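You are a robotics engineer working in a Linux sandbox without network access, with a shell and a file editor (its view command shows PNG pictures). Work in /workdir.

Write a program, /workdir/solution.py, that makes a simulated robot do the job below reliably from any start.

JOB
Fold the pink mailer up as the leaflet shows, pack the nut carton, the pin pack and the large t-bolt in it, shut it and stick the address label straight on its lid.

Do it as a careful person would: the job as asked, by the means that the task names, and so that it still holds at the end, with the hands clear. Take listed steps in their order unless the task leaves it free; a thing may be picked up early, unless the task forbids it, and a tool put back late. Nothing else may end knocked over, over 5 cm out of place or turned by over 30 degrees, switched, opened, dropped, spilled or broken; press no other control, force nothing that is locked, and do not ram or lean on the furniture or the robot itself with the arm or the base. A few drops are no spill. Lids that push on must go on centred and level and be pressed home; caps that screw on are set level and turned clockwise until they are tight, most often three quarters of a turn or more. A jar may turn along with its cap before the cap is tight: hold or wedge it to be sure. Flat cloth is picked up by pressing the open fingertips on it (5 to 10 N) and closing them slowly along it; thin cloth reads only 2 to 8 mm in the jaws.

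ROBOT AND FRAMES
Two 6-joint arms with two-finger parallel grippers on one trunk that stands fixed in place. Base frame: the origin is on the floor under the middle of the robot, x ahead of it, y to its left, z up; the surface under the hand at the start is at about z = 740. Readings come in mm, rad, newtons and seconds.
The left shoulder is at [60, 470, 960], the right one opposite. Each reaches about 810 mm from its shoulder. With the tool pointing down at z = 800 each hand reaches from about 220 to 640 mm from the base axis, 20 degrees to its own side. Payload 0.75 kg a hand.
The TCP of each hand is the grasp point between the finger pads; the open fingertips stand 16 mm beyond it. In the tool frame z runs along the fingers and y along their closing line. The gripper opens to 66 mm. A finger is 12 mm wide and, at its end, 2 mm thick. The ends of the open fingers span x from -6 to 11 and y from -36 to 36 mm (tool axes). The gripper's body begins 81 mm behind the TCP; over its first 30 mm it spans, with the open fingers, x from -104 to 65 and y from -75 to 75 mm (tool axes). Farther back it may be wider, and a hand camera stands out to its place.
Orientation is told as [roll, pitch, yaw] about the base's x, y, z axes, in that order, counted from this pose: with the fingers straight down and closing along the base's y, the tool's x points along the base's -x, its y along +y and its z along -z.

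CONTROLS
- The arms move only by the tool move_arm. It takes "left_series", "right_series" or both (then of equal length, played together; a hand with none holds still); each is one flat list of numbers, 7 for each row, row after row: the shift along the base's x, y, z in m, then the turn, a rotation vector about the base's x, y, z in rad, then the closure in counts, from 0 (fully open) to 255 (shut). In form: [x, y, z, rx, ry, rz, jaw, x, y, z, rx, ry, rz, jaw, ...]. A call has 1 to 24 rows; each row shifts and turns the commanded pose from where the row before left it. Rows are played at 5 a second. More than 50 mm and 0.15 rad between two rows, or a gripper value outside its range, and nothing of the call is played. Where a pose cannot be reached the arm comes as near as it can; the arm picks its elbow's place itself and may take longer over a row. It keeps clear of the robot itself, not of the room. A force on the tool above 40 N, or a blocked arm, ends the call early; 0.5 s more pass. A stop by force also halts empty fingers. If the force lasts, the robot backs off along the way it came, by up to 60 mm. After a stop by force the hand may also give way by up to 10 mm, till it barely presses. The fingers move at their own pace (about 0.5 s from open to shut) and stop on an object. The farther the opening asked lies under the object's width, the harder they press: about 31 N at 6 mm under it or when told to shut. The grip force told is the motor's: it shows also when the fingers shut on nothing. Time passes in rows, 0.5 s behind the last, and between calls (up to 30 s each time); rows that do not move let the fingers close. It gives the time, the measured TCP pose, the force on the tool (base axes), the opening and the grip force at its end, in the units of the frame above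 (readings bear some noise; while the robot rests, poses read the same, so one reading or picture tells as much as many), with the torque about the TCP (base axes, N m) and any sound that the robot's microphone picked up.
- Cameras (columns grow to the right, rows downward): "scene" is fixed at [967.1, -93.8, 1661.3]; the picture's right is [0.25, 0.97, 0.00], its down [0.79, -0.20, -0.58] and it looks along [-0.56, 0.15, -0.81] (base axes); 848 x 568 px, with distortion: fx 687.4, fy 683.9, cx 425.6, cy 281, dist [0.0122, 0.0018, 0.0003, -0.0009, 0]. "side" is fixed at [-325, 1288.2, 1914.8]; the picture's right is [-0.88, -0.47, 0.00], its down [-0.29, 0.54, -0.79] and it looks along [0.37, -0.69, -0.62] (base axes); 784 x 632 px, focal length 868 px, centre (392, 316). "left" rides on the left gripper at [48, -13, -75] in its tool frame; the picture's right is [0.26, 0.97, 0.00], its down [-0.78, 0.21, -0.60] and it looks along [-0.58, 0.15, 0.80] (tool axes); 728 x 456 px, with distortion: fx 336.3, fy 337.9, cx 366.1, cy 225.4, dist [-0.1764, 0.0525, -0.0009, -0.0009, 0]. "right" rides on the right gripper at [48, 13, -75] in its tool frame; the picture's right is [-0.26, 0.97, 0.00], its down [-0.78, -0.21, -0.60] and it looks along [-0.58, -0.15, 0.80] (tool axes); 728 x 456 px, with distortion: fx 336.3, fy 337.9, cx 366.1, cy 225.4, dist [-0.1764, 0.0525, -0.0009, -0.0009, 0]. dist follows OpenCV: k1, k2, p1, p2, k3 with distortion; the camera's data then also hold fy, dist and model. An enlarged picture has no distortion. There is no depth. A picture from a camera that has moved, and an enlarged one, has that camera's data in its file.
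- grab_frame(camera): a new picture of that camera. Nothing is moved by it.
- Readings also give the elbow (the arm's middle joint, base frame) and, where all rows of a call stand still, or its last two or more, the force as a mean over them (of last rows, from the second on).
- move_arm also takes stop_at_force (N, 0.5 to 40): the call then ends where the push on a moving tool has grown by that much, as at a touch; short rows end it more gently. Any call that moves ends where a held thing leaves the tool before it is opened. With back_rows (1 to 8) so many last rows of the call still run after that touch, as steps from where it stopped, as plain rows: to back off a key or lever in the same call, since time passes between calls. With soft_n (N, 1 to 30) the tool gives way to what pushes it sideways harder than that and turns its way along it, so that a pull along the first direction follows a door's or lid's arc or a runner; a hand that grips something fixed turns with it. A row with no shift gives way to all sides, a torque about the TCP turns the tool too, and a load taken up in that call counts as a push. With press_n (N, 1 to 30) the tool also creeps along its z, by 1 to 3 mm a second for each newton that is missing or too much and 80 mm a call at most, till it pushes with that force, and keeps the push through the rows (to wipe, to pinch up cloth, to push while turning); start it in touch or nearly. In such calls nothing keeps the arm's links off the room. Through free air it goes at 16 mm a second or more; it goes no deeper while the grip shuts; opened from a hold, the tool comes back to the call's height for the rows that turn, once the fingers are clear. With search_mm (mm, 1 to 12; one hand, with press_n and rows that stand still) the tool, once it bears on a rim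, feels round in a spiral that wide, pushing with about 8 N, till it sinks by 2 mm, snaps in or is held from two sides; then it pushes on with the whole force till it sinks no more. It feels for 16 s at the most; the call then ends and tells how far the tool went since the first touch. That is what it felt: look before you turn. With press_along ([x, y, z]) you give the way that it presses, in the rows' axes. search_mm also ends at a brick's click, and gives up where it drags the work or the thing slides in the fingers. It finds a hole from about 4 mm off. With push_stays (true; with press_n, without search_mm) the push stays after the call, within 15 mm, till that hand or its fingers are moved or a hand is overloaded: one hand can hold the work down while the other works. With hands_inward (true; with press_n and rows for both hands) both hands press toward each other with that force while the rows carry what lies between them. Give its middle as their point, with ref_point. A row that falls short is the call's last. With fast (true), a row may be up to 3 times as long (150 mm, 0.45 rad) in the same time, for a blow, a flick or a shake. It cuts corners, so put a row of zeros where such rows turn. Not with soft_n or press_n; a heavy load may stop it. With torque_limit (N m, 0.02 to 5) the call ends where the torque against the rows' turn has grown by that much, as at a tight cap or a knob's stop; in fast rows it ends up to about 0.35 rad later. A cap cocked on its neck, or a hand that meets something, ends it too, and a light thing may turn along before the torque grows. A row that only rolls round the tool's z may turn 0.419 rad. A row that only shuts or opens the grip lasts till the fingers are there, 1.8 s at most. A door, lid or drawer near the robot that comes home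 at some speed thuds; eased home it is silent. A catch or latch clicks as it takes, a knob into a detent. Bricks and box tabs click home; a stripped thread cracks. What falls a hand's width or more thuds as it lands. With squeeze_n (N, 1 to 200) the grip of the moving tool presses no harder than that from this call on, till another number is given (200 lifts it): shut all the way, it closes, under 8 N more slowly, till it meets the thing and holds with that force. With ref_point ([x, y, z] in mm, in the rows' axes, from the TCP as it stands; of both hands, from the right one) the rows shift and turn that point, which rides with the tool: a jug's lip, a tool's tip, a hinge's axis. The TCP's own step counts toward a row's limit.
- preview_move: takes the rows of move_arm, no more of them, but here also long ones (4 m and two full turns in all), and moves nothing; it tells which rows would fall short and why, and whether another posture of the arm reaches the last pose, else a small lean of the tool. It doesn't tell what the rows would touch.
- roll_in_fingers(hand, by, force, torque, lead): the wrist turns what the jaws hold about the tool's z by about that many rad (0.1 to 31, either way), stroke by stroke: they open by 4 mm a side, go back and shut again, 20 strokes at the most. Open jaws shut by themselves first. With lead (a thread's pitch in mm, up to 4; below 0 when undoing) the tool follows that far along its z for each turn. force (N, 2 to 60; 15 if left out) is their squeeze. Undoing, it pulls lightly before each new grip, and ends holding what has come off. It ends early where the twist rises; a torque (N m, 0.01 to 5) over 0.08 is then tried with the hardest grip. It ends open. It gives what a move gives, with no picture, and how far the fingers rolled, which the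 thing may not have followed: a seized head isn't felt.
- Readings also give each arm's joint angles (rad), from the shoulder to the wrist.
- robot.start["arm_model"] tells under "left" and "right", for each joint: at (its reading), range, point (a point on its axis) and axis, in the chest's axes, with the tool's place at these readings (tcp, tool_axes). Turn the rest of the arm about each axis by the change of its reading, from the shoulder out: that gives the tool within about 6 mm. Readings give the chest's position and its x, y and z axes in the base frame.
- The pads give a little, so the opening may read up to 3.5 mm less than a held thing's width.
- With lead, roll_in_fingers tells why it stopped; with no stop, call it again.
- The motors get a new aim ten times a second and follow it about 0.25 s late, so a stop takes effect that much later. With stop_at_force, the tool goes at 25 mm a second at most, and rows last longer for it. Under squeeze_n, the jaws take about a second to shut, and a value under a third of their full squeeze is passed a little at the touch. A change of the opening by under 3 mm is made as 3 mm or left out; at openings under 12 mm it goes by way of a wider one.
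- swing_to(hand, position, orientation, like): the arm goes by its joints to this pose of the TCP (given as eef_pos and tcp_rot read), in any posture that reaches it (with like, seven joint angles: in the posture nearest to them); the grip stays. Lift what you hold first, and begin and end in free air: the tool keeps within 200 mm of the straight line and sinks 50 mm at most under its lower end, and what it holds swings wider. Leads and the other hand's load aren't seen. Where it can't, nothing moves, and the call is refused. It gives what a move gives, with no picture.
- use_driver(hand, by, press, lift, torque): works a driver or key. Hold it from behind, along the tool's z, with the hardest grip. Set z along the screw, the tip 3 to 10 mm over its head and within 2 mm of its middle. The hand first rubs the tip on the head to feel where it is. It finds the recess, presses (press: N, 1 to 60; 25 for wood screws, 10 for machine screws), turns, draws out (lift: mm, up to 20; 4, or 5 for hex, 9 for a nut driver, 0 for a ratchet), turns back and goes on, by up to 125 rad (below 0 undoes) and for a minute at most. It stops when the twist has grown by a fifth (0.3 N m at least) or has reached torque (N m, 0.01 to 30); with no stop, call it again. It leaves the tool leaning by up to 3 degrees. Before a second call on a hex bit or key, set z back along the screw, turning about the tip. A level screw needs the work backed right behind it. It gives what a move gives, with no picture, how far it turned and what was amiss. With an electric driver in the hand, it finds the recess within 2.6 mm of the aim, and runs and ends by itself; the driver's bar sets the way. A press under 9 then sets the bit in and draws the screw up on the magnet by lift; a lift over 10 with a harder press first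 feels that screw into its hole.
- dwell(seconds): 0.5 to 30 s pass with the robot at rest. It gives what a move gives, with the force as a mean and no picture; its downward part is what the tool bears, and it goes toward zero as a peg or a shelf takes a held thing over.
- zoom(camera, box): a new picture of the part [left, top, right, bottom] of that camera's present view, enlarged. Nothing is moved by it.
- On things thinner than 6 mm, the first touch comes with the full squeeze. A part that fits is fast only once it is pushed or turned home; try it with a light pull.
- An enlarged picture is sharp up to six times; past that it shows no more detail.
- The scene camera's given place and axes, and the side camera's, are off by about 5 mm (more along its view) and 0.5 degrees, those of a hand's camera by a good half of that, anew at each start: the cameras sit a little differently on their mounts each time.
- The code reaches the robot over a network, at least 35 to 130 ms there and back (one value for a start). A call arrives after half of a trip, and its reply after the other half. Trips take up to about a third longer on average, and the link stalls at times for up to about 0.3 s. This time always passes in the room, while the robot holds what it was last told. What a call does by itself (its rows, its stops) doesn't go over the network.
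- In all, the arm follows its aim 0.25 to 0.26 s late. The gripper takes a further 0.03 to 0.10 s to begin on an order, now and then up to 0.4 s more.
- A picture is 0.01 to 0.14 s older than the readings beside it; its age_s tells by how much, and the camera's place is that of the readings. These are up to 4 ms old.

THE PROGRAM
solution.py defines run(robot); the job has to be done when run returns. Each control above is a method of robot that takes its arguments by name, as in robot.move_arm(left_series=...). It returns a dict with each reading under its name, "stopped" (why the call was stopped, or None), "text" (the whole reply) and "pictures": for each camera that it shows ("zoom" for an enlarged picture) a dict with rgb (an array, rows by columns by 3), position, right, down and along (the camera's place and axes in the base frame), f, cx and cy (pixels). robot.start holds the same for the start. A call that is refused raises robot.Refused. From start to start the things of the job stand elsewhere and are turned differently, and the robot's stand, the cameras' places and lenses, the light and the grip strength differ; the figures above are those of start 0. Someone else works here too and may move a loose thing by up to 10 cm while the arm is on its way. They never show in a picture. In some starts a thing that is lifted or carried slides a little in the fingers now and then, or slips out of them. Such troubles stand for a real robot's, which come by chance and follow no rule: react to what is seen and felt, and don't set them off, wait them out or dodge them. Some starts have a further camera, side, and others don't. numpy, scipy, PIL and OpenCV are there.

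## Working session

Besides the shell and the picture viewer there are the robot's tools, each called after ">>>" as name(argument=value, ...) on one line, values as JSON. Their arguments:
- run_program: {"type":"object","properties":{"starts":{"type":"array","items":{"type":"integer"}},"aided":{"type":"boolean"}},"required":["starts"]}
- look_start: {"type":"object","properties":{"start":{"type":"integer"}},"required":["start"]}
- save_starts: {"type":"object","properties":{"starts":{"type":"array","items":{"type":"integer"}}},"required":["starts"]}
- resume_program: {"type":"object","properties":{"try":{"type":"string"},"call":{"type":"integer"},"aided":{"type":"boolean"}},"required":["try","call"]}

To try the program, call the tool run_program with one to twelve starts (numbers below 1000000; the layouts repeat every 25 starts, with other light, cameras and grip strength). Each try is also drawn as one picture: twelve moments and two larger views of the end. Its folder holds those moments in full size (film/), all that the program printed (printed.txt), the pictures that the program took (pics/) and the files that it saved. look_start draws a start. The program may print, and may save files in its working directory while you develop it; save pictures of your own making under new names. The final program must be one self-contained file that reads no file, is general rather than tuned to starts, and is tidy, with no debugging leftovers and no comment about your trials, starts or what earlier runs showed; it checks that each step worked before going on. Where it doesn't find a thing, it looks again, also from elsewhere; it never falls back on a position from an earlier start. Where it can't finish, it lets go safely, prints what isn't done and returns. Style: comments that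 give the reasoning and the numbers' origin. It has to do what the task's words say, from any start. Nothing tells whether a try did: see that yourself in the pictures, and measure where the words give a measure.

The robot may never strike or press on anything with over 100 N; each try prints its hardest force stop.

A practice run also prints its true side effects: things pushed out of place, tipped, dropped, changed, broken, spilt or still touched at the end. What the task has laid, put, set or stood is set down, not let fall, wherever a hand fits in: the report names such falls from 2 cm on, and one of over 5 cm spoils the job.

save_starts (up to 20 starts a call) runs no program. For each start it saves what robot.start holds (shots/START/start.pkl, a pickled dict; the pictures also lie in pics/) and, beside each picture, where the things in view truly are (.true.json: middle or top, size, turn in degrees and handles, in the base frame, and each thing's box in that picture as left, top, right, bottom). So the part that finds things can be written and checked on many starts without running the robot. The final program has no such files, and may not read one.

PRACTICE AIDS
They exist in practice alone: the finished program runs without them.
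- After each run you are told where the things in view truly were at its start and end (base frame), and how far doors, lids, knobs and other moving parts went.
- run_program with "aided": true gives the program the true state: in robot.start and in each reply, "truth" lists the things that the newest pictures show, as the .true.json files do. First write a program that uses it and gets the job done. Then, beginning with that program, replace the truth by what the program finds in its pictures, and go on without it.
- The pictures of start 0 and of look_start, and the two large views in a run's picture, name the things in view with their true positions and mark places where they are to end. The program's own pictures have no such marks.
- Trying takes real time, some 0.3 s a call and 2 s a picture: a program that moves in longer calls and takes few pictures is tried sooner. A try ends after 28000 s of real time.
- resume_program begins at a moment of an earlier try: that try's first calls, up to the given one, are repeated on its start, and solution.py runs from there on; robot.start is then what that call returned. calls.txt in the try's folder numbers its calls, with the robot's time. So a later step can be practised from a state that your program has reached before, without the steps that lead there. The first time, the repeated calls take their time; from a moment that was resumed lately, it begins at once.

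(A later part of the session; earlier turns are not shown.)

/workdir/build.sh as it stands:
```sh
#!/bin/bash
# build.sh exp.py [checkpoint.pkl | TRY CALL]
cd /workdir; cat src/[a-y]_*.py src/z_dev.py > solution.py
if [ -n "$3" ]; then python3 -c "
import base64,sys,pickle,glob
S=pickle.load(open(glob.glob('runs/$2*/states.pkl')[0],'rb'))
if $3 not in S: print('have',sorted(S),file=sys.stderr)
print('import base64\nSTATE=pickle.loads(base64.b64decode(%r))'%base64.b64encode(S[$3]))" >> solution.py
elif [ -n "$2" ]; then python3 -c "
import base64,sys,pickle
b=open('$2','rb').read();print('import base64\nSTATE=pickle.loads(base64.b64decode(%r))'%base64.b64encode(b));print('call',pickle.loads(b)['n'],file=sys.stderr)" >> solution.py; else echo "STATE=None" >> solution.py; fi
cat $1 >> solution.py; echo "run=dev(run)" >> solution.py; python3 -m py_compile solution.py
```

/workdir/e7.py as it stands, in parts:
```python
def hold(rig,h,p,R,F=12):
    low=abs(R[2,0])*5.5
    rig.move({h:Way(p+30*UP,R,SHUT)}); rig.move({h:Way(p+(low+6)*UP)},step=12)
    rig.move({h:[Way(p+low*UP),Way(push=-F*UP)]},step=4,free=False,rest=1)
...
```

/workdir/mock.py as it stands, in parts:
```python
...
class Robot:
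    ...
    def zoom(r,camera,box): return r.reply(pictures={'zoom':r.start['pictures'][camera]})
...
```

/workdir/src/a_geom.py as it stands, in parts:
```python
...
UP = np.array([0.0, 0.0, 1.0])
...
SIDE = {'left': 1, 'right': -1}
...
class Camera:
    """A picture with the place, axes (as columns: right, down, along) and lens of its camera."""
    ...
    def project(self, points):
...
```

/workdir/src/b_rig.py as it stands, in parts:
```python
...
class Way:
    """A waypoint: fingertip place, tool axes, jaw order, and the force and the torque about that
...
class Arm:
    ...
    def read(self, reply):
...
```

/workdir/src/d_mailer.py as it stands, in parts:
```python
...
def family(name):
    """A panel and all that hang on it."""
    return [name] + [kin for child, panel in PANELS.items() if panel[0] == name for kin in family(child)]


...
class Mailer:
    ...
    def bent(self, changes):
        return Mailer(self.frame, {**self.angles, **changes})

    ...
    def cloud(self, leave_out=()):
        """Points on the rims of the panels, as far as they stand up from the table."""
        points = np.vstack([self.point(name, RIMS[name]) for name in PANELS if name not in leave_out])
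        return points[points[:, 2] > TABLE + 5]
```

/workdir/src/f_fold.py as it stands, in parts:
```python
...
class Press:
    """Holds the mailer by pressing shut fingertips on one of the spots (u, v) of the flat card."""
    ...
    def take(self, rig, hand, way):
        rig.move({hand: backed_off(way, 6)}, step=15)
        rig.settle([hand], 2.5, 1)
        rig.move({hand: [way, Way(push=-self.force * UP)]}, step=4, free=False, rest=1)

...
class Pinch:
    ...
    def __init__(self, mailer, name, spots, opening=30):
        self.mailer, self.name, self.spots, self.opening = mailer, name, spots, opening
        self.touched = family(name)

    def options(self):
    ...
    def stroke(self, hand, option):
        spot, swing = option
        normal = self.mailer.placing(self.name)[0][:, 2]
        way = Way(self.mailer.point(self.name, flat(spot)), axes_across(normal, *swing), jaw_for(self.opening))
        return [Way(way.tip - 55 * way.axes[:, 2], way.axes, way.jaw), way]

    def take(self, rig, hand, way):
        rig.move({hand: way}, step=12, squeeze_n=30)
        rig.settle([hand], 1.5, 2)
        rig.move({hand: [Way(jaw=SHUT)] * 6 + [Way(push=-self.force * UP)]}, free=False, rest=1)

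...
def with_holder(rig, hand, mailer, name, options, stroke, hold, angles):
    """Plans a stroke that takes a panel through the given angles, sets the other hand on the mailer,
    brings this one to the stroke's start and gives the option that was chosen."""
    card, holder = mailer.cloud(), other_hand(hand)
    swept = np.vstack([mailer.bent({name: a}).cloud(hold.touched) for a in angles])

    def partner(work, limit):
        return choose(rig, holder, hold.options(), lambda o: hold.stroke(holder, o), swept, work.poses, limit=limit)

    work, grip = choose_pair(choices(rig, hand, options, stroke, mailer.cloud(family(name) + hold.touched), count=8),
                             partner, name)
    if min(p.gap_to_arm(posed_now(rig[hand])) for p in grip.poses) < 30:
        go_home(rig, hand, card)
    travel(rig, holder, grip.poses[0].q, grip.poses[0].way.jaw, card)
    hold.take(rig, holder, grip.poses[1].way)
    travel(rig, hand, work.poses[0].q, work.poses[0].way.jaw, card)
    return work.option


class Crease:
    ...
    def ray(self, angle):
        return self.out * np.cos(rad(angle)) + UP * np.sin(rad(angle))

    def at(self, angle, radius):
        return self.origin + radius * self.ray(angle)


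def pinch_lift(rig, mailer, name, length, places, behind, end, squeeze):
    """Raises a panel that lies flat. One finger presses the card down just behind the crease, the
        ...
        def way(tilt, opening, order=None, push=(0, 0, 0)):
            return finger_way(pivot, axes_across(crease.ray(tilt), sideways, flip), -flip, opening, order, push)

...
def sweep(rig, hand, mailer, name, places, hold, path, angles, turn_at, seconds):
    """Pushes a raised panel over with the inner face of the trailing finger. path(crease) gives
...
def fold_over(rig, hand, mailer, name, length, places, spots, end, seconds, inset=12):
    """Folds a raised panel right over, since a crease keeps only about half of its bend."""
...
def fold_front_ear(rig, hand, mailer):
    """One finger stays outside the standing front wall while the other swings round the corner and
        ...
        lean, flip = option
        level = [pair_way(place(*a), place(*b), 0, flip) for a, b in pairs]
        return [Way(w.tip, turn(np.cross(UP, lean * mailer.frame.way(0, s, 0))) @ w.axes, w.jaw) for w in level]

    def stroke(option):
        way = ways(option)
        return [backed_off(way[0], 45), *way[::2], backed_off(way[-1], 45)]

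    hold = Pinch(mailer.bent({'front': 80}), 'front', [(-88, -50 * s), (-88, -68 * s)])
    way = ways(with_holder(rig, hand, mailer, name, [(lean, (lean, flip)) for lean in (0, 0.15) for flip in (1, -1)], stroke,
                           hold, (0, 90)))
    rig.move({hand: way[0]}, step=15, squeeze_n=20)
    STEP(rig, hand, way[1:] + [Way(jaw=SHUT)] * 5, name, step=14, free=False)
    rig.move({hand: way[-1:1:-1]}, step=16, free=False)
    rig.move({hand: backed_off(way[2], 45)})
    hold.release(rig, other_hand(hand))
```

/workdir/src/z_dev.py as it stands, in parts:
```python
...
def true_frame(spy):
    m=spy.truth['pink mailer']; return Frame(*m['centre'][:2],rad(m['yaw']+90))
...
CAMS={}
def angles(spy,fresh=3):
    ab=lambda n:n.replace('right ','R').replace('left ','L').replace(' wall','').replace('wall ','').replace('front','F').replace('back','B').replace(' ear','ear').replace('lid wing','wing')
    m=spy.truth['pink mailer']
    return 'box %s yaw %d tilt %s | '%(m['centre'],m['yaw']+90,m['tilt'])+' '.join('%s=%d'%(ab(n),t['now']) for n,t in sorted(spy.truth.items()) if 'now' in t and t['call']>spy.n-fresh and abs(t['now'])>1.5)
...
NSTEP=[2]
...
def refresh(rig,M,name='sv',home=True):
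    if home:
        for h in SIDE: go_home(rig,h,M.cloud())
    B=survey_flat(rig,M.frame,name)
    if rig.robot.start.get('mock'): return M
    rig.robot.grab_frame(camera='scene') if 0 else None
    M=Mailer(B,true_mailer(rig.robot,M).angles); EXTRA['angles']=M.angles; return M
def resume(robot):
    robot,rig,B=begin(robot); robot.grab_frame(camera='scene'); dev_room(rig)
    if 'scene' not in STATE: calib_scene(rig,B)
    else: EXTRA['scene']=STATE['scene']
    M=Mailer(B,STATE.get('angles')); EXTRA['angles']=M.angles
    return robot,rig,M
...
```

>>> resume_program(try="025_start0", call=61, aided=true)

```text
start 0: the program ran to its end; ended at 184 s after 38 calls; force stops 0; side effects: none; picture: runs/027_start0/film.png
truly, at the start (base frame, mm): pink mailer middle [361.0, 2.0, 741.0], turned -93.0 degrees; nut carton middle [427.0, 401.0, 760.0], turned 60.0 degrees; pink mailer inside top [365.0, 2.0, 742.0], turned -93.0 degrees; pin pack middle [395.0, 338.0, 761.0], turned 60.0 degrees; large t-bolt middle [462.0, 461.0, 760.0], turned 60.0 degrees; address label middle [299.0, -318.0, 815.0], turned -76.0 degrees; pink mailer front wall middle [279.0, 7.0, 741.0], turned to 0.0 degrees (shut 90.0, open 0.0); pink mailer right outer wall middle [355.0, -112.0, 741.0], turned to -0.0 degrees (shut 90.0, open 0.0); pink mailer back wall middle [444.0, -2.0, 741.0], turned to -0.0 degrees (shut 90.0, open 0.0); pink mailer right front ear middle [275.0, -100.0, 741.0], turned to -0.0 degrees (shut 90.0, open 0.0); pink mailer right wall top middle [353.0, -144.0, 741.0], turned to 0.0 degrees (shut 90.0, open 0.0); pink mailer right back ear middle [436.0, -108.0, 741.0], turned to 0.0 degrees (shut 90.0, open 0.0); pink mailer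 right inner wall middle [352.0, -174.0, 741.0], turned to 0.0 degrees (shut 90.0, open 0.0); pink mailer left outer wall middle [367.0, 117.0, 741.0], turned to -0.0 degrees (shut 90.0, open 0.0); pink mailer left front ear middle [286.0, 113.0, 741.0], turned to -0.0 degrees (shut 90.0, open 0.0); pink mailer left back ear middle [447.0, 105.0, 741.0], turned to 0.0 degrees (shut 90.0, open 0.0)
truly, at the end (base frame, mm): pink mailer middle [405.0, 1.0, 741.0], turned -86.0 degrees; nut carton middle [427.0, 401.0, 760.0], turned 60.0 degrees; pink mailer inside top [409.0, 2.0, 742.0], turned -86.0 degrees; pin pack middle [395.0, 338.0, 761.0], turned 60.0 degrees; large t-bolt middle [462.0, 461.0, 760.0], turned 60.0 degrees; address label middle [299.0, -318.0, 815.0], turned -76.0 degrees; label feeder middle [341.0, -308.0, 777.0], turned -76.0 degrees; sample board middle [427.0, 401.0, 749.0], turned 60.0 degrees; pink mailer left inner wall middle [391.0, 178.0, 741.0], turned to -0.0 degrees (shut 90.0, open 0.0); pink mailer right inner wall middle [419.0, -175.0, 741.0], turned to -0.0 degrees (shut 90.0, open 0.0); pink mailer right front ear middle [356.0, -110.0, 768.0], turned to 0.4 degrees (shut 90.0, open 0.0); pink mailer left wall top middle [394.0, 147.0, 741.0], turned to -0.0 degrees (shut 90.0, open 0.0); pink mailer right wall top middle [417.0, -145.0, 741.0], turned to -0.0 degrees (shut 90.0, open 0.0); pink mailer left front ear middle [364.0, 78.0, 772.0], turned to 98.6 degrees (shut 90.0, open 0.0); pink mailer left outer wall middle [396.0, 116.0, 741.0], turned to 0.1 degrees (shut 90.0, open 0.0); pink mailer right outer wall middle [414.0, -113.0, 741.0], turned to 0.0 degrees (shut 90.0, open 0.0)
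truly, parts that move: pink mailer front wall turns from 90 (shut) to 0 (open) degrees: 0 at the start, 0 to 143.3 on the way, 81.3 at the end; pink mailer right outer wall turns from 90 (shut) to 0 (open) degrees: -0 at the start, -0 to 0.1 on the way, 0 at the end; pink mailer back wall turns from 90 (shut) to 0 (open) degrees: -0 at the start, -0.1 to -0 on the way, -0 at the end; pink mailer right front ear turns from 90 (shut) to 0 (open) degrees: -0 at the start, -10.9 to 0.4 on the way, 0.4 at the end; pink mailer right wall top turns from 90 (shut) to 0 (open) degrees: 0 at the start, 0 to 0 on the way, -0 at the end; pink mailer right back ear turns from 90 (shut) to 0 (open) degrees: 0 at the start, 0 to 0.1 on the way, 0.1 at the end; pink mailer right inner wall turns from 90 (shut) to 0 (open) degrees: 0 at the start, 0 to 0 on the way, -0 at the end; pink mailer left outer wall turns from 90 (shut) to 0 (open) degrees: -0 at the start, -0 to 0.1 on the way, 0.1 at the end
plan left front ear ([0.15, 1.0], 0.16) ([-88.0, -68.0, -0.8, -1.0], 1.52)
   70 left front ear box [361.0, -2.0, 741.0] yaw -5 tilt 0 | F=80 LFear=86 | l dP [-0.1  1.8 -3.3] dR 1.2 F [-4.2  6.4  3.3] op 50.0 r dP [-0.7 -1.1 -1. ] dR 0.4 F [1.1 2.5 6.9] op 0.9
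   72 left front ear box [362.0, -3.0, 741.0] yaw -5 tilt 0 | F=79 LFear=169 | l dP [ 1.1  2.4 -1.9] dR 1.9 F [ 3.7 -7.7 -4. ] op 8.2 r dP [ 0.1 -1.8 -1. ] dR 0.4 F [0.6 1.4 7.8] op 1.0
   74 left front ear box [361.0, -3.0, 741.0] yaw -5 tilt 0 | F=80 LFear=172 | l dP [-0.5  2.  -1.6] dR 1.8 F [ 2.8 -4.4  0.2] op 5.0 r dP [ 0.2 -1.5 -0.7] dR 0.4 F [2.  2.  7.8] op 0.9
   76 left front ear box [361.0, -3.0, 741.0] yaw -5 tilt 0 | F=80 LFear=172 | l dP [-0.8  1.8 -1.6] dR 1.9 F [ 1.4 -2.6 -0. ] op 5.0 r dP [ 0.2 -1.5 -0.7] dR 0.4 F [1.2 1.7 7.6] op 0.9
   survey [359.2  -1.5] -4.51 hits 306 | box [361.0, -2.0, 741.0] yaw -4 tilt 0 | LFear=98
== call 84 t 149.7 {'left front ear': 92}
plan right front ear ([0, -1], 0.01) ([-88.0, 68.0, 0.8, -1.0], 0.75)
   92 right front ear box [402.0, 5.0, 741.0] yaw 3 tilt 0 | F=80 LFear=98 | l dP [-10.3   9.9 -17.1] dR 2.8 F [-0.6 -0.2  1. ] op 0.0 r dP [ 0.4 -1.1 -2.2] dR 2.0 F [ 4.1  8.3 -3.3] op 0.6
   survey [401.1   1.1] 3.56 hits 78 | box [405.0, 1.0, 741.0] yaw 4 tilt 0 | LFear=98
== call 99 t 184.2 {'right front ear': 92}
last call 99
```

```bash
cd /workdir; python3 - <<'E'
s=open('src/f_fold.py').read()
s=s.replace("        self.touched = family(name)\n","        self.touched = [name]\n")
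s=s.replace("return [Way(way.tip - 55 * way.axes[:, 2], way.axes, way.jaw), way]","return [Way(way.tip - back * way.axes[:, 2], way.axes, way.jaw) for back in (55, 36, 18, 0)]")
s=s.replace("hold.take(rig, holder, grip.poses[1].way)","hold.take(rig, holder, grip.poses[-1].way)")
s=s.replace("[(-88, -50 * s), (-88, -68 * s)])","[(-88, -v * s) for v in (45, 30, 60)])")
s=s.replace("swept = np.vstack([mailer.bent({name: a}).cloud(hold.touched) for a in angles])","swept = np.vstack([mailer.bent({name: a}).cloud(hold.touched) for a in angles])")
s+='''

def raise_side(rig, hand, mailer):
    """Takes a side wall up and begins its roll, so that it stays at about half a right angle."""
    start = mailer.angles[hand + ' top'] + mailer.angles[hand + ' inner']

    def path(crease):
        def on_inner(outer, fold, length):
            return crease.at(outer, 57.5) + 5 * crease.ray(outer + fold / 2) + length * crease.ray(outer + fold)

        yield on_inner(0, start, 57) - 12 * UP + 7 * crease.out, 66, 10, np.zeros(3)
        for outer, fold, depth in ((0, start, 12), (8, start + 6, 14), (16, start + 12, 18), (24, start + 18, 24), (34, 90 - 44, 34)):
            yield on_inner(outer, fold, 57) - depth * UP, 66, 10, -2 * crease.out
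        for outer in (45, 55, 65, 75, 85, 92):
            yield crease.at(outer, 57.5) + np.interp(outer, (45, 65), (5, -8)) * UP, 66, 5, -2 * crease.out
        for outer in (80, 60, 40, 25):
            yield crease.at(outer, 57.5) + (90 - outer) * 0.35 * (crease.out + UP), 66, 5, np.zeros(3)

    sweep(rig, hand, mailer, hand + ' outer', (12,), Press(mailer, [(15, -45 * SIDE[hand]), (15, -20 * SIDE[hand])]), path, (0, 45, 90), 12, 6)
'''
open('src/f_fold.py','w').write(s)
E
cat > e18.py <<'E'
NSTEP[0]=1
def run(robot):
    robot,rig,M=resume(robot)
    def after(guess):
        nonlocal M
        M=refresh(rig,M.bent(guess)); print('== call',robot.n,'t',robot.t,guess)
    fold_front_ear(rig,'right',M);after({'right front ear':92})
    for h,s in SIDE.items():
        n=h+' back ear'
        pinch_lift(rig,M,n,49,(0,),12,35,9);after({n:15})
        fold_over(rig,h,M,n,49,(0,),[(80,-20*s),(30,-20*s),(30,-50*s)],178,0.5,inset=10);after({n:92})
    for h,s in SIDE.items():
        n=h+' inner'
        pinch_lift(rig,M,n,56.8,(0,),5.5,50,10);after({n:22})
E
cat >> src/z_dev.py <<'E'
def all_truth(rig):
    """dev: zoom on parts so that the truth lists every panel"""
    spy=rig.robot; B=true_frame(spy)
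    for p in((-60,0,30),(150,0,30)):
        c=Camera(CAMS['scene']); u=c.project(B(*p)); H,W=c.rgb.shape[:2]
        spy.zoom(camera='scene',box=[int(x) for x in np.clip((u[0]-75,u[1]-50,u[0]+75,u[1]+50),0,(W,H,W,H))])
E
sed -i "s/    rig.robot.grab_frame(camera='scene') if 0 else None/    all_truth(rig)/" src/z_dev.py
./build.sh e18.py 027 84 && python3 mock.py | grep -v '^ '
```

```text
Traceback (most recent call last):
  File "/workdir/mock.py", line 29, in <module>
    t=time.time();G['run'](Robot());print('cpu',round(time.time()-t,1))
                  ~~~~~~~~^^^^^^^^^
  File "/workdir/solution.py", line 1062, in run
    try: f(robot)
         ~^^^^^^^
  File "/workdir/solution.py", line 1138, in run
    fold_front_ear(rig,'right',M);after({'right front ear':92})
    ~~~~~~~~~~~~~~^^^^^^^^^^^^^^^
  File "/workdir/solution.py", line 972, in fold_front_ear
    way = ways(with_holder(rig, hand, mailer, name, [(lean, (lean, flip)) for lean in (0, 0.15) for flip in (1, -1)], stroke,
               ~~~~~~~~~~~^^^^^^^^^^^^^^^^^^^^^^^^^^^^^^^^^^^^^^^^^^^^^^^^^^^^^^^^^^^^^^^^^^^^^^^^^^^^^^^^^^^^^^^^^^^^^^^^^^^
  File "/workdir/solution.py", line 828, in with_holder
    work, grip = choose_pair(choices(rig, hand, options, stroke, mailer.cloud(family(name) + hold.touched), count=8),
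                 ~~~~~~~~~~~^^^^^^^^^^^^^^^^^^^^^^^^^^^^^^^^^^^^^^^^^^^^^^^^^^^^^^^^^^^^^^^^^^^^^^^^^^^^^^^^^^^^^^^^^
  File "/workdir/solution.py", line 658, in choose_pair
    raise Trouble(f'the hands cannot get at the {what}')
<run_path>.Trouble: the hands cannot get at the right front ear
```

```bash
cd /workdir; ls; wc -l src/*.py
```

```text
__pycache__
an1.py
an2.py
an3.py
an4.py
an5.py
an6.py
base.py
build.sh
cal.pkl
cp0_cal.pkl
e1.py
e10.py
e11.py
e12.py
e13.py
e14.py
e15.py
e16.py
e17.py
e18.py
e2.py
e3.py
e4.py
e5.py
e6.py
e7.py
e8.py
e9.py
hp.py
hp2.py
last.sh
mock.py
model.py
montage.py
ov.py
pics
runs
shots
solution.py
src
start0
summ.py
summ2.py
top.py
v
  166 src/a_geom.py
  154 src/b_rig.py
  114 src/c_flat.py
   82 src/d_mailer.py
  204 src/e_plan.py
  277 src/f_fold.py
  132 src/z_dev.py
 1129 total
```

```bash
cd /workdir; cat src/a_geom.py src/b_rig.py
```

```text
import cv2
import numpy as np
from scipy.optimize import least_squares
from scipy.spatial.distance import cdist
from scipy.spatial.transform import Rotation

# ---------------------------------------------------------------------------------------------
# Geometry. Lengths are in mm and angles in rad. A pose is a pair (point, 3 x 3 matrix of axes).
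# ---------------------------------------------------------------------------------------------
TABLE = 740.0
UP = np.array([0.0, 0.0, 1.0])
DOWN_TOOL = np.diag([-1.0, 1.0, -1.0])
SIDE = {'left': 1, 'right': -1}
rad = np.radians


def vec(*x):
    return np.array(x, float)


def unit(v):
    return np.asarray(v, float) / np.linalg.norm(v)


def turn(w):
    return cv2.Rodrigues(np.asarray(w, float))[0]


def turn_of(axes):
    return Rotation.from_matrix(axes).as_rotvec()


def about_x(a):
    c, s = np.cos(a), np.sin(a)
    return np.array([[1, 0, 0], [0, c, -s], [0, s, c]])


def about_y(a):
    c, s = np.cos(a), np.sin(a)
    return np.array([[c, 0, s], [0, 1, 0], [-s, 0, c]])


def about_z(a):
    c, s = np.cos(a), np.sin(a)
    return np.array([[c, -s, 0], [s, c, 0], [0, 0, 1]])


def tool_axes(along, closing):
    """Axes of a tool whose fingers point `along` and close as nearly along `closing` as they can."""
    z = unit(along)
    y = unit(np.asarray(closing, float) - z * np.dot(closing, z))
    return np.column_stack([np.cross(y, z), y, z])


def wrap(a):
    return (a + np.pi) % (2 * np.pi) - np.pi


# Link lengths and joint ranges are those of robot.start["arm_model"], without its idle third joint.
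UPPER_ARM, ELBOW_SET, FOREARM, HAND = 300.0, 60.0, 300.0, 199.7
TIP = vec(5.5, 0, 16.3)
# The robot does not lead its wrist through the straight position, so the wrist stays bent one way.
JOINT_MIN = vec(-3.054, -1.815, 0.035, -3.054, 0.14, -3.054)
JOINT_MAX = vec(3.054, 1.222, 3.107, 3.054, 2.199, 3.054)


def shoulder(hand):
    return vec(60, 470 * SIDE[hand], 960)


def chain(hand, q):
    """Elbow, wrist, TCP, tool axes and Jacobian at the joint angles q."""
    g = -SIDE[hand]
    a0 = about_z(g * q[0])
    a1 = a0 @ about_y(q[1])
    a2 = a1 @ about_y(q[2])
    a3 = a2 @ about_z(g * q[3])
    a4 = a3 @ about_y(q[4])
    a5 = a4 @ about_z(g * q[5])
    root = shoulder(hand)
    elbow = root + a1 @ vec(ELBOW_SET, 0, UPPER_ARM)
    wrist = elbow + a2[:, 2] * FOREARM
    tcp = wrist + a5[:, 2] * HAND
    spin = np.array([g * UP, a1[:, 1], a2[:, 1], g * a3[:, 2], a4[:, 1], g * a5[:, 2]])
    lever = tcp - np.array([root, root, elbow, wrist, wrist, wrist])
    return elbow, wrist, tcp, a5, np.vstack([np.cross(spin, lever).T, spin.T])


def forward(hand, q):
    return chain(hand, q)[2:4]


def inverse(hand, tcp, axes, near=None):
    """Joint angles with the elbow up, or None out of reach. The rolls go on from the angles `near`."""
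    g = -SIDE[hand]
    d = tcp - axes[:, 2] * HAND - shoulder(hand)
    upper, set_angle = np.hypot(ELBOW_SET, UPPER_ARM), np.arctan2(ELBOW_SET, UPPER_ARM)
    c = (d @ d - upper ** 2 - FOREARM ** 2) / (2 * upper * FOREARM)
    if abs(c) > 1:
        return None
    bend, bearing = np.arccos(c), np.arctan2(d[1], d[0])
    q1 = (np.arctan2(np.hypot(d[0], d[1]), d[2]) - set_angle
          - np.arctan2(FOREARM * np.sin(bend), upper + FOREARM * np.cos(bend)))
    q2 = bend + set_angle
    m = (about_z(bearing) @ about_y(q1 + q2)).T @ axes
    q = vec(g * bearing, q1, q2, g * np.arctan2(m[1, 2], m[0, 2]),
            np.arccos(np.clip(m[2, 2], -1, 1)), g * np.arctan2(m[2, 1], -m[2, 0]))
    if near is not None:
        q[3:] = near[3:] + wrap(q[3:] - near[3:])
    return q


class Camera:
    """A picture with the place, axes (as columns: right, down, along) and lens of its camera."""

    def __init__(self, picture, place=None, axes=None):
        self.picture = picture
        self.rgb = picture['rgb']
        self.place = np.array(picture['position'], float) if place is None else place
        self.axes = np.column_stack([picture[k] for k in ('right', 'down', 'along')]) if axes is None else axes
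        self.focal = vec(picture['f'], picture.get('fy', picture['f']))
        self.centre = vec(picture['cx'], picture['cy'])
        self.dist = np.array(picture.get('dist', np.zeros(5)), float)

    def at(self, place, axes):
        return Camera(self.picture, place, axes)

    def nudged(self, x):
        return self.at(self.place + x[:3], turn(x[3:6]) @ self.axes)

    def project(self, points):
        p = (np.asarray(points, float) - self.place) @ self.axes
        depth = np.maximum(p[..., 2], 1e-3)
        x, y = p[..., 0] / depth, p[..., 1] / depth
        k1, k2, p1, p2, k3 = self.dist
        r2 = x * x + y * y
        k = 1 + r2 * (k1 + r2 * (k2 + r2 * k3))
        bent = np.stack([x * k + 2 * p1 * x * y + p2 * (r2 + 2 * x * x),
                         y * k + p1 * (r2 + 2 * y * y) + 2 * p2 * x * y], -1)
        return bent * self.focal + self.centre

    def shows(self, points, margin=4):
        p = (np.asarray(points, float) - self.place) @ self.axes
        px = self.project(points)
        size = vec(self.rgb.shape[1], self.rgb.shape[0])
        # Beyond 60 degrees off the axis the lens formula no longer holds.
        return ((p[..., 2] > 20) & (np.hypot(p[..., 0], p[..., 1]) < 1.75 * p[..., 2])
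                & (px >= margin).all(-1) & (px < size - 1 - margin).all(-1))

    def rays(self, pixels):
        k = np.array([[self.focal[0], 0, self.centre[0]], [0, self.focal[1], self.centre[1]], [0, 0, 1]])
        stop = (cv2.TERM_CRITERIA_COUNT, 20, 0)
        xy = cv2.undistortPointsIter(np.asarray(pixels, float).reshape(-1, 1, 2), k, self.dist, None, None, stop)
        return np.column_stack([xy[:, 0], np.ones(len(xy))]) @ self.axes.T

    def on_level(self, pixels, z):
        rays = self.rays(pixels)
        return self.place + rays * ((z - self.place[2]) / rays[:, 2])[:, None]


def sample(image, pixels):
    """Values of a float image at an (n, m, 2) array of pixel places; NaN outside."""
    p = np.clip(pixels, -9, 9999).astype(np.float32)
    return cv2.remap(image, p[..., 0], p[..., 1], cv2.INTER_LINEAR,
                     borderMode=cv2.BORDER_CONSTANT, borderValue=(np.nan,) * 4)


# ---------------------------------------------------------------------------------------------
# The arms. All poses from here on are true poses of the point between the fingertips.
# ---------------------------------------------------------------------------------------------
class Trouble(Exception):
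    """A step cannot be done or did not work."""


PLAY = vec(4, 13, 11, 2, 4, 4) / 1000
STIFFNESS = vec(82, 235, 275, 50, 125, 12) * 1000
OPEN, SHUT = 0, 255


def jaw_for(opening):
    return float(np.clip(255 * (1 - opening / 66), 0, 255))


class Way:
    """A waypoint: fingertip place, tool axes, jaw order, and the force and the torque about that
    place (N mm) that the hand is to exert."""

    def __init__(self, tip=None, axes=None, jaw=None, push=(0, 0, 0), twist=(0, 0, 0)):
        self.tip, self.axes, self.jaw = tip, axes, jaw
        self.push, self.twist = vec(*push), vec(*twist)


class Arm:
    def __init__(self, hand, reply):
        self.hand = hand
        self.offsets, self.shift, self.mount = np.zeros(6), np.zeros(3), np.zeros(6)
        self.play = PLAY.copy()
        self.read(reply)
        self.aim = self.q.copy()
        self.drag = np.zeros(6)
        self.goal = Way(*self.pose(), OPEN)

    def read(self, reply):
        hand = self.hand
        self.tcp = np.array(reply[hand + '_eef_pos'], float)
        self.tcp_axes = Rotation.from_euler('xyz', reply[hand + '_tcp_rot']).as_matrix() @ DOWN_TOOL
        self.q = np.delete(np.array(reply[hand + '_joint angles'], float), 2)
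        self.opening = reply[hand + '_opening']
        self.force = np.array(reply.get(hand + '_mean force', reply[hand + '_contact_force']), float)
        self.torque = np.array(reply[hand + '_torque'], float)

    def pose(self, q=None):
        tcp, axes = forward(self.hand, (self.q if q is None else q) + self.offsets)
        return tcp + self.shift + axes @ TIP, axes

    def joints_for(self, tip, axes, near=None):
        q = inverse(self.hand, tip - self.shift - axes @ TIP, axes, near)
        return None if q is None else q - self.offsets

    def true_camera(self, camera, state=None):
        q, tcp, tcp_axes = state or (self.q, self.tcp, self.tcp_axes)
        tip, axes = self.pose(q)
        seat = tcp_axes.T @ (camera.place - tcp) - TIP + self.mount[:3]
        return camera.at(tip + axes @ seat, axes @ turn(self.mount[3:]) @ tcp_axes.T @ camera.axes)

    def rows(self, ways):
        """Rows of move_arm that lead through the waypoints, one each."""
        rows, at = [], self.q.copy()
        for way in ways:
            q = self.joints_for(way.tip, way.axes, at)
            if q is None or (q < JOINT_MIN).any() or (q > JOINT_MAX).any():
                raise Trouble(f'the {self.hand} hand does not reach {np.round(way.tip)}')
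            self.drag = np.clip(self.drag + (q - at) / 0.002, -1, 1)
            at = q
            wrench = np.r_[way.push, way.twist + np.cross(way.axes @ TIP, way.push)]
            load = chain(self.hand, q)[4].T @ wrench / STIFFNESS
            aim = q + self.drag * self.play + load
            (p0, a0), (p1, a1) = forward(self.hand, self.aim), forward(self.hand, aim)
            rows.append(np.r_[(p1 - p0) / 1000, turn_of(a1 @ a0.T), way.jaw])
            self.aim = aim
        return np.array(rows)

    def learn_aim(self):
        seen = self.q + self.drag * self.play
        self.aim += 0.6 * (np.abs(self.drag) > 0.99) * (seen - self.aim)


def between(a, b, t):
    return Way(a.tip + (b.tip - a.tip) * t, turn(turn_of(b.axes @ a.axes.T) * t) @ a.axes, b.jaw,
               a.push + (b.push - a.push) * t, a.twist + (b.twist - a.twist) * t)


class Rig:
    def __init__(self, robot):
        self.robot = robot
        self.arms = {hand: Arm(hand, robot.start) for hand in SIDE}
        self.room = PLATE

    def __getitem__(self, hand):
        return self.arms[hand]

    def take(self, reply):
        for arm in self.arms.values():
            arm.read(reply)
        self.reply = reply
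        return reply

    def move(self, paths, step=25.0, free=True, rest=0, firm=True, **options):
        paths = {h: list(p) if isinstance(p, (list, tuple)) else [p] for h, p in paths.items()}
        dense = {h: [] for h in paths}
        last = {h: self[h].goal for h in paths}
        for i in range(max(map(len, paths.values()))):
            ends, count = {}, 1
            for h, path in paths.items():
                a, b = last[h], path[min(i, len(path) - 1)]
                ends[h] = b = Way(a.tip if b.tip is None else np.asarray(b.tip, float),
                                  a.axes if b.axes is None else b.axes, a.jaw if b.jaw is None else b.jaw,
                                  b.push, b.twist)
                count = max(count, np.linalg.norm(b.tip - a.tip) / step,
                            np.linalg.norm(turn_of(b.axes @ a.axes.T)) / min(0.135, step / 120))
            count = int(np.ceil(count - 1e-6))
            for h in paths:
                dense[h] += [between(last[h], ends[h], (k + 1) / count) for k in range(count)]
            last = ends
        rows = {h: self[h].rows(dense[h] + dense[h][-1:] * rest) for h in paths}
        for h in paths:
            self[h].goal = last[h]
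        # A row may hold 50 mm and 0.15 rad; the allowance for friction can push one over that.
        parts = np.ceil(np.max([np.maximum(np.linalg.norm(r[:, :3], axis=1) / 0.049, np.linalg.norm(r[:, 3:6], axis=1) / 0.149)
                                for r in rows.values()], 0)).clip(1).astype(int)
        for r in rows.values():
            r[:, :6] /= parts[:, None]
        rows, count = {h: r.repeat(parts, 0) for h, r in rows.items()}, parts.sum()
        for i in range(0, count, 24):
            series = {h + '_series': np.concatenate(r[i:i + 24]).tolist() for h, r in rows.items()}
            reply = self.take(self.robot.move_arm(**series, **options))
            failure = reply['stopped'] or ('out of reach' in reply['text'] and 'a row fell short')
            if failure:
                for h in paths:
                    arm = self[h]
                    arm.aim, arm.drag, arm.goal = arm.q.copy(), np.zeros(6), Way(*arm.pose(), arm.goal.jaw)
                if firm:
                    raise Trouble(f"a move was stopped: {failure}")
                return False
        if free:
            for h in paths:
                self[h].learn_aim()
        return True

    def settle(self, hands, within=1.0, tries=3):
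        for _ in range(tries):
            off = [h for h in hands if np.linalg.norm(self[h].pose()[0] - self[h].goal.tip) > within]
            if not off:
                return
            self.move({h: Way() for h in off}, rest=1)

    def look(self, name):
        camera = Camera(self.robot.grab_frame(camera=name)['pictures'][name])
        return self[name].true_camera(camera) if name in SIDE else camera
```

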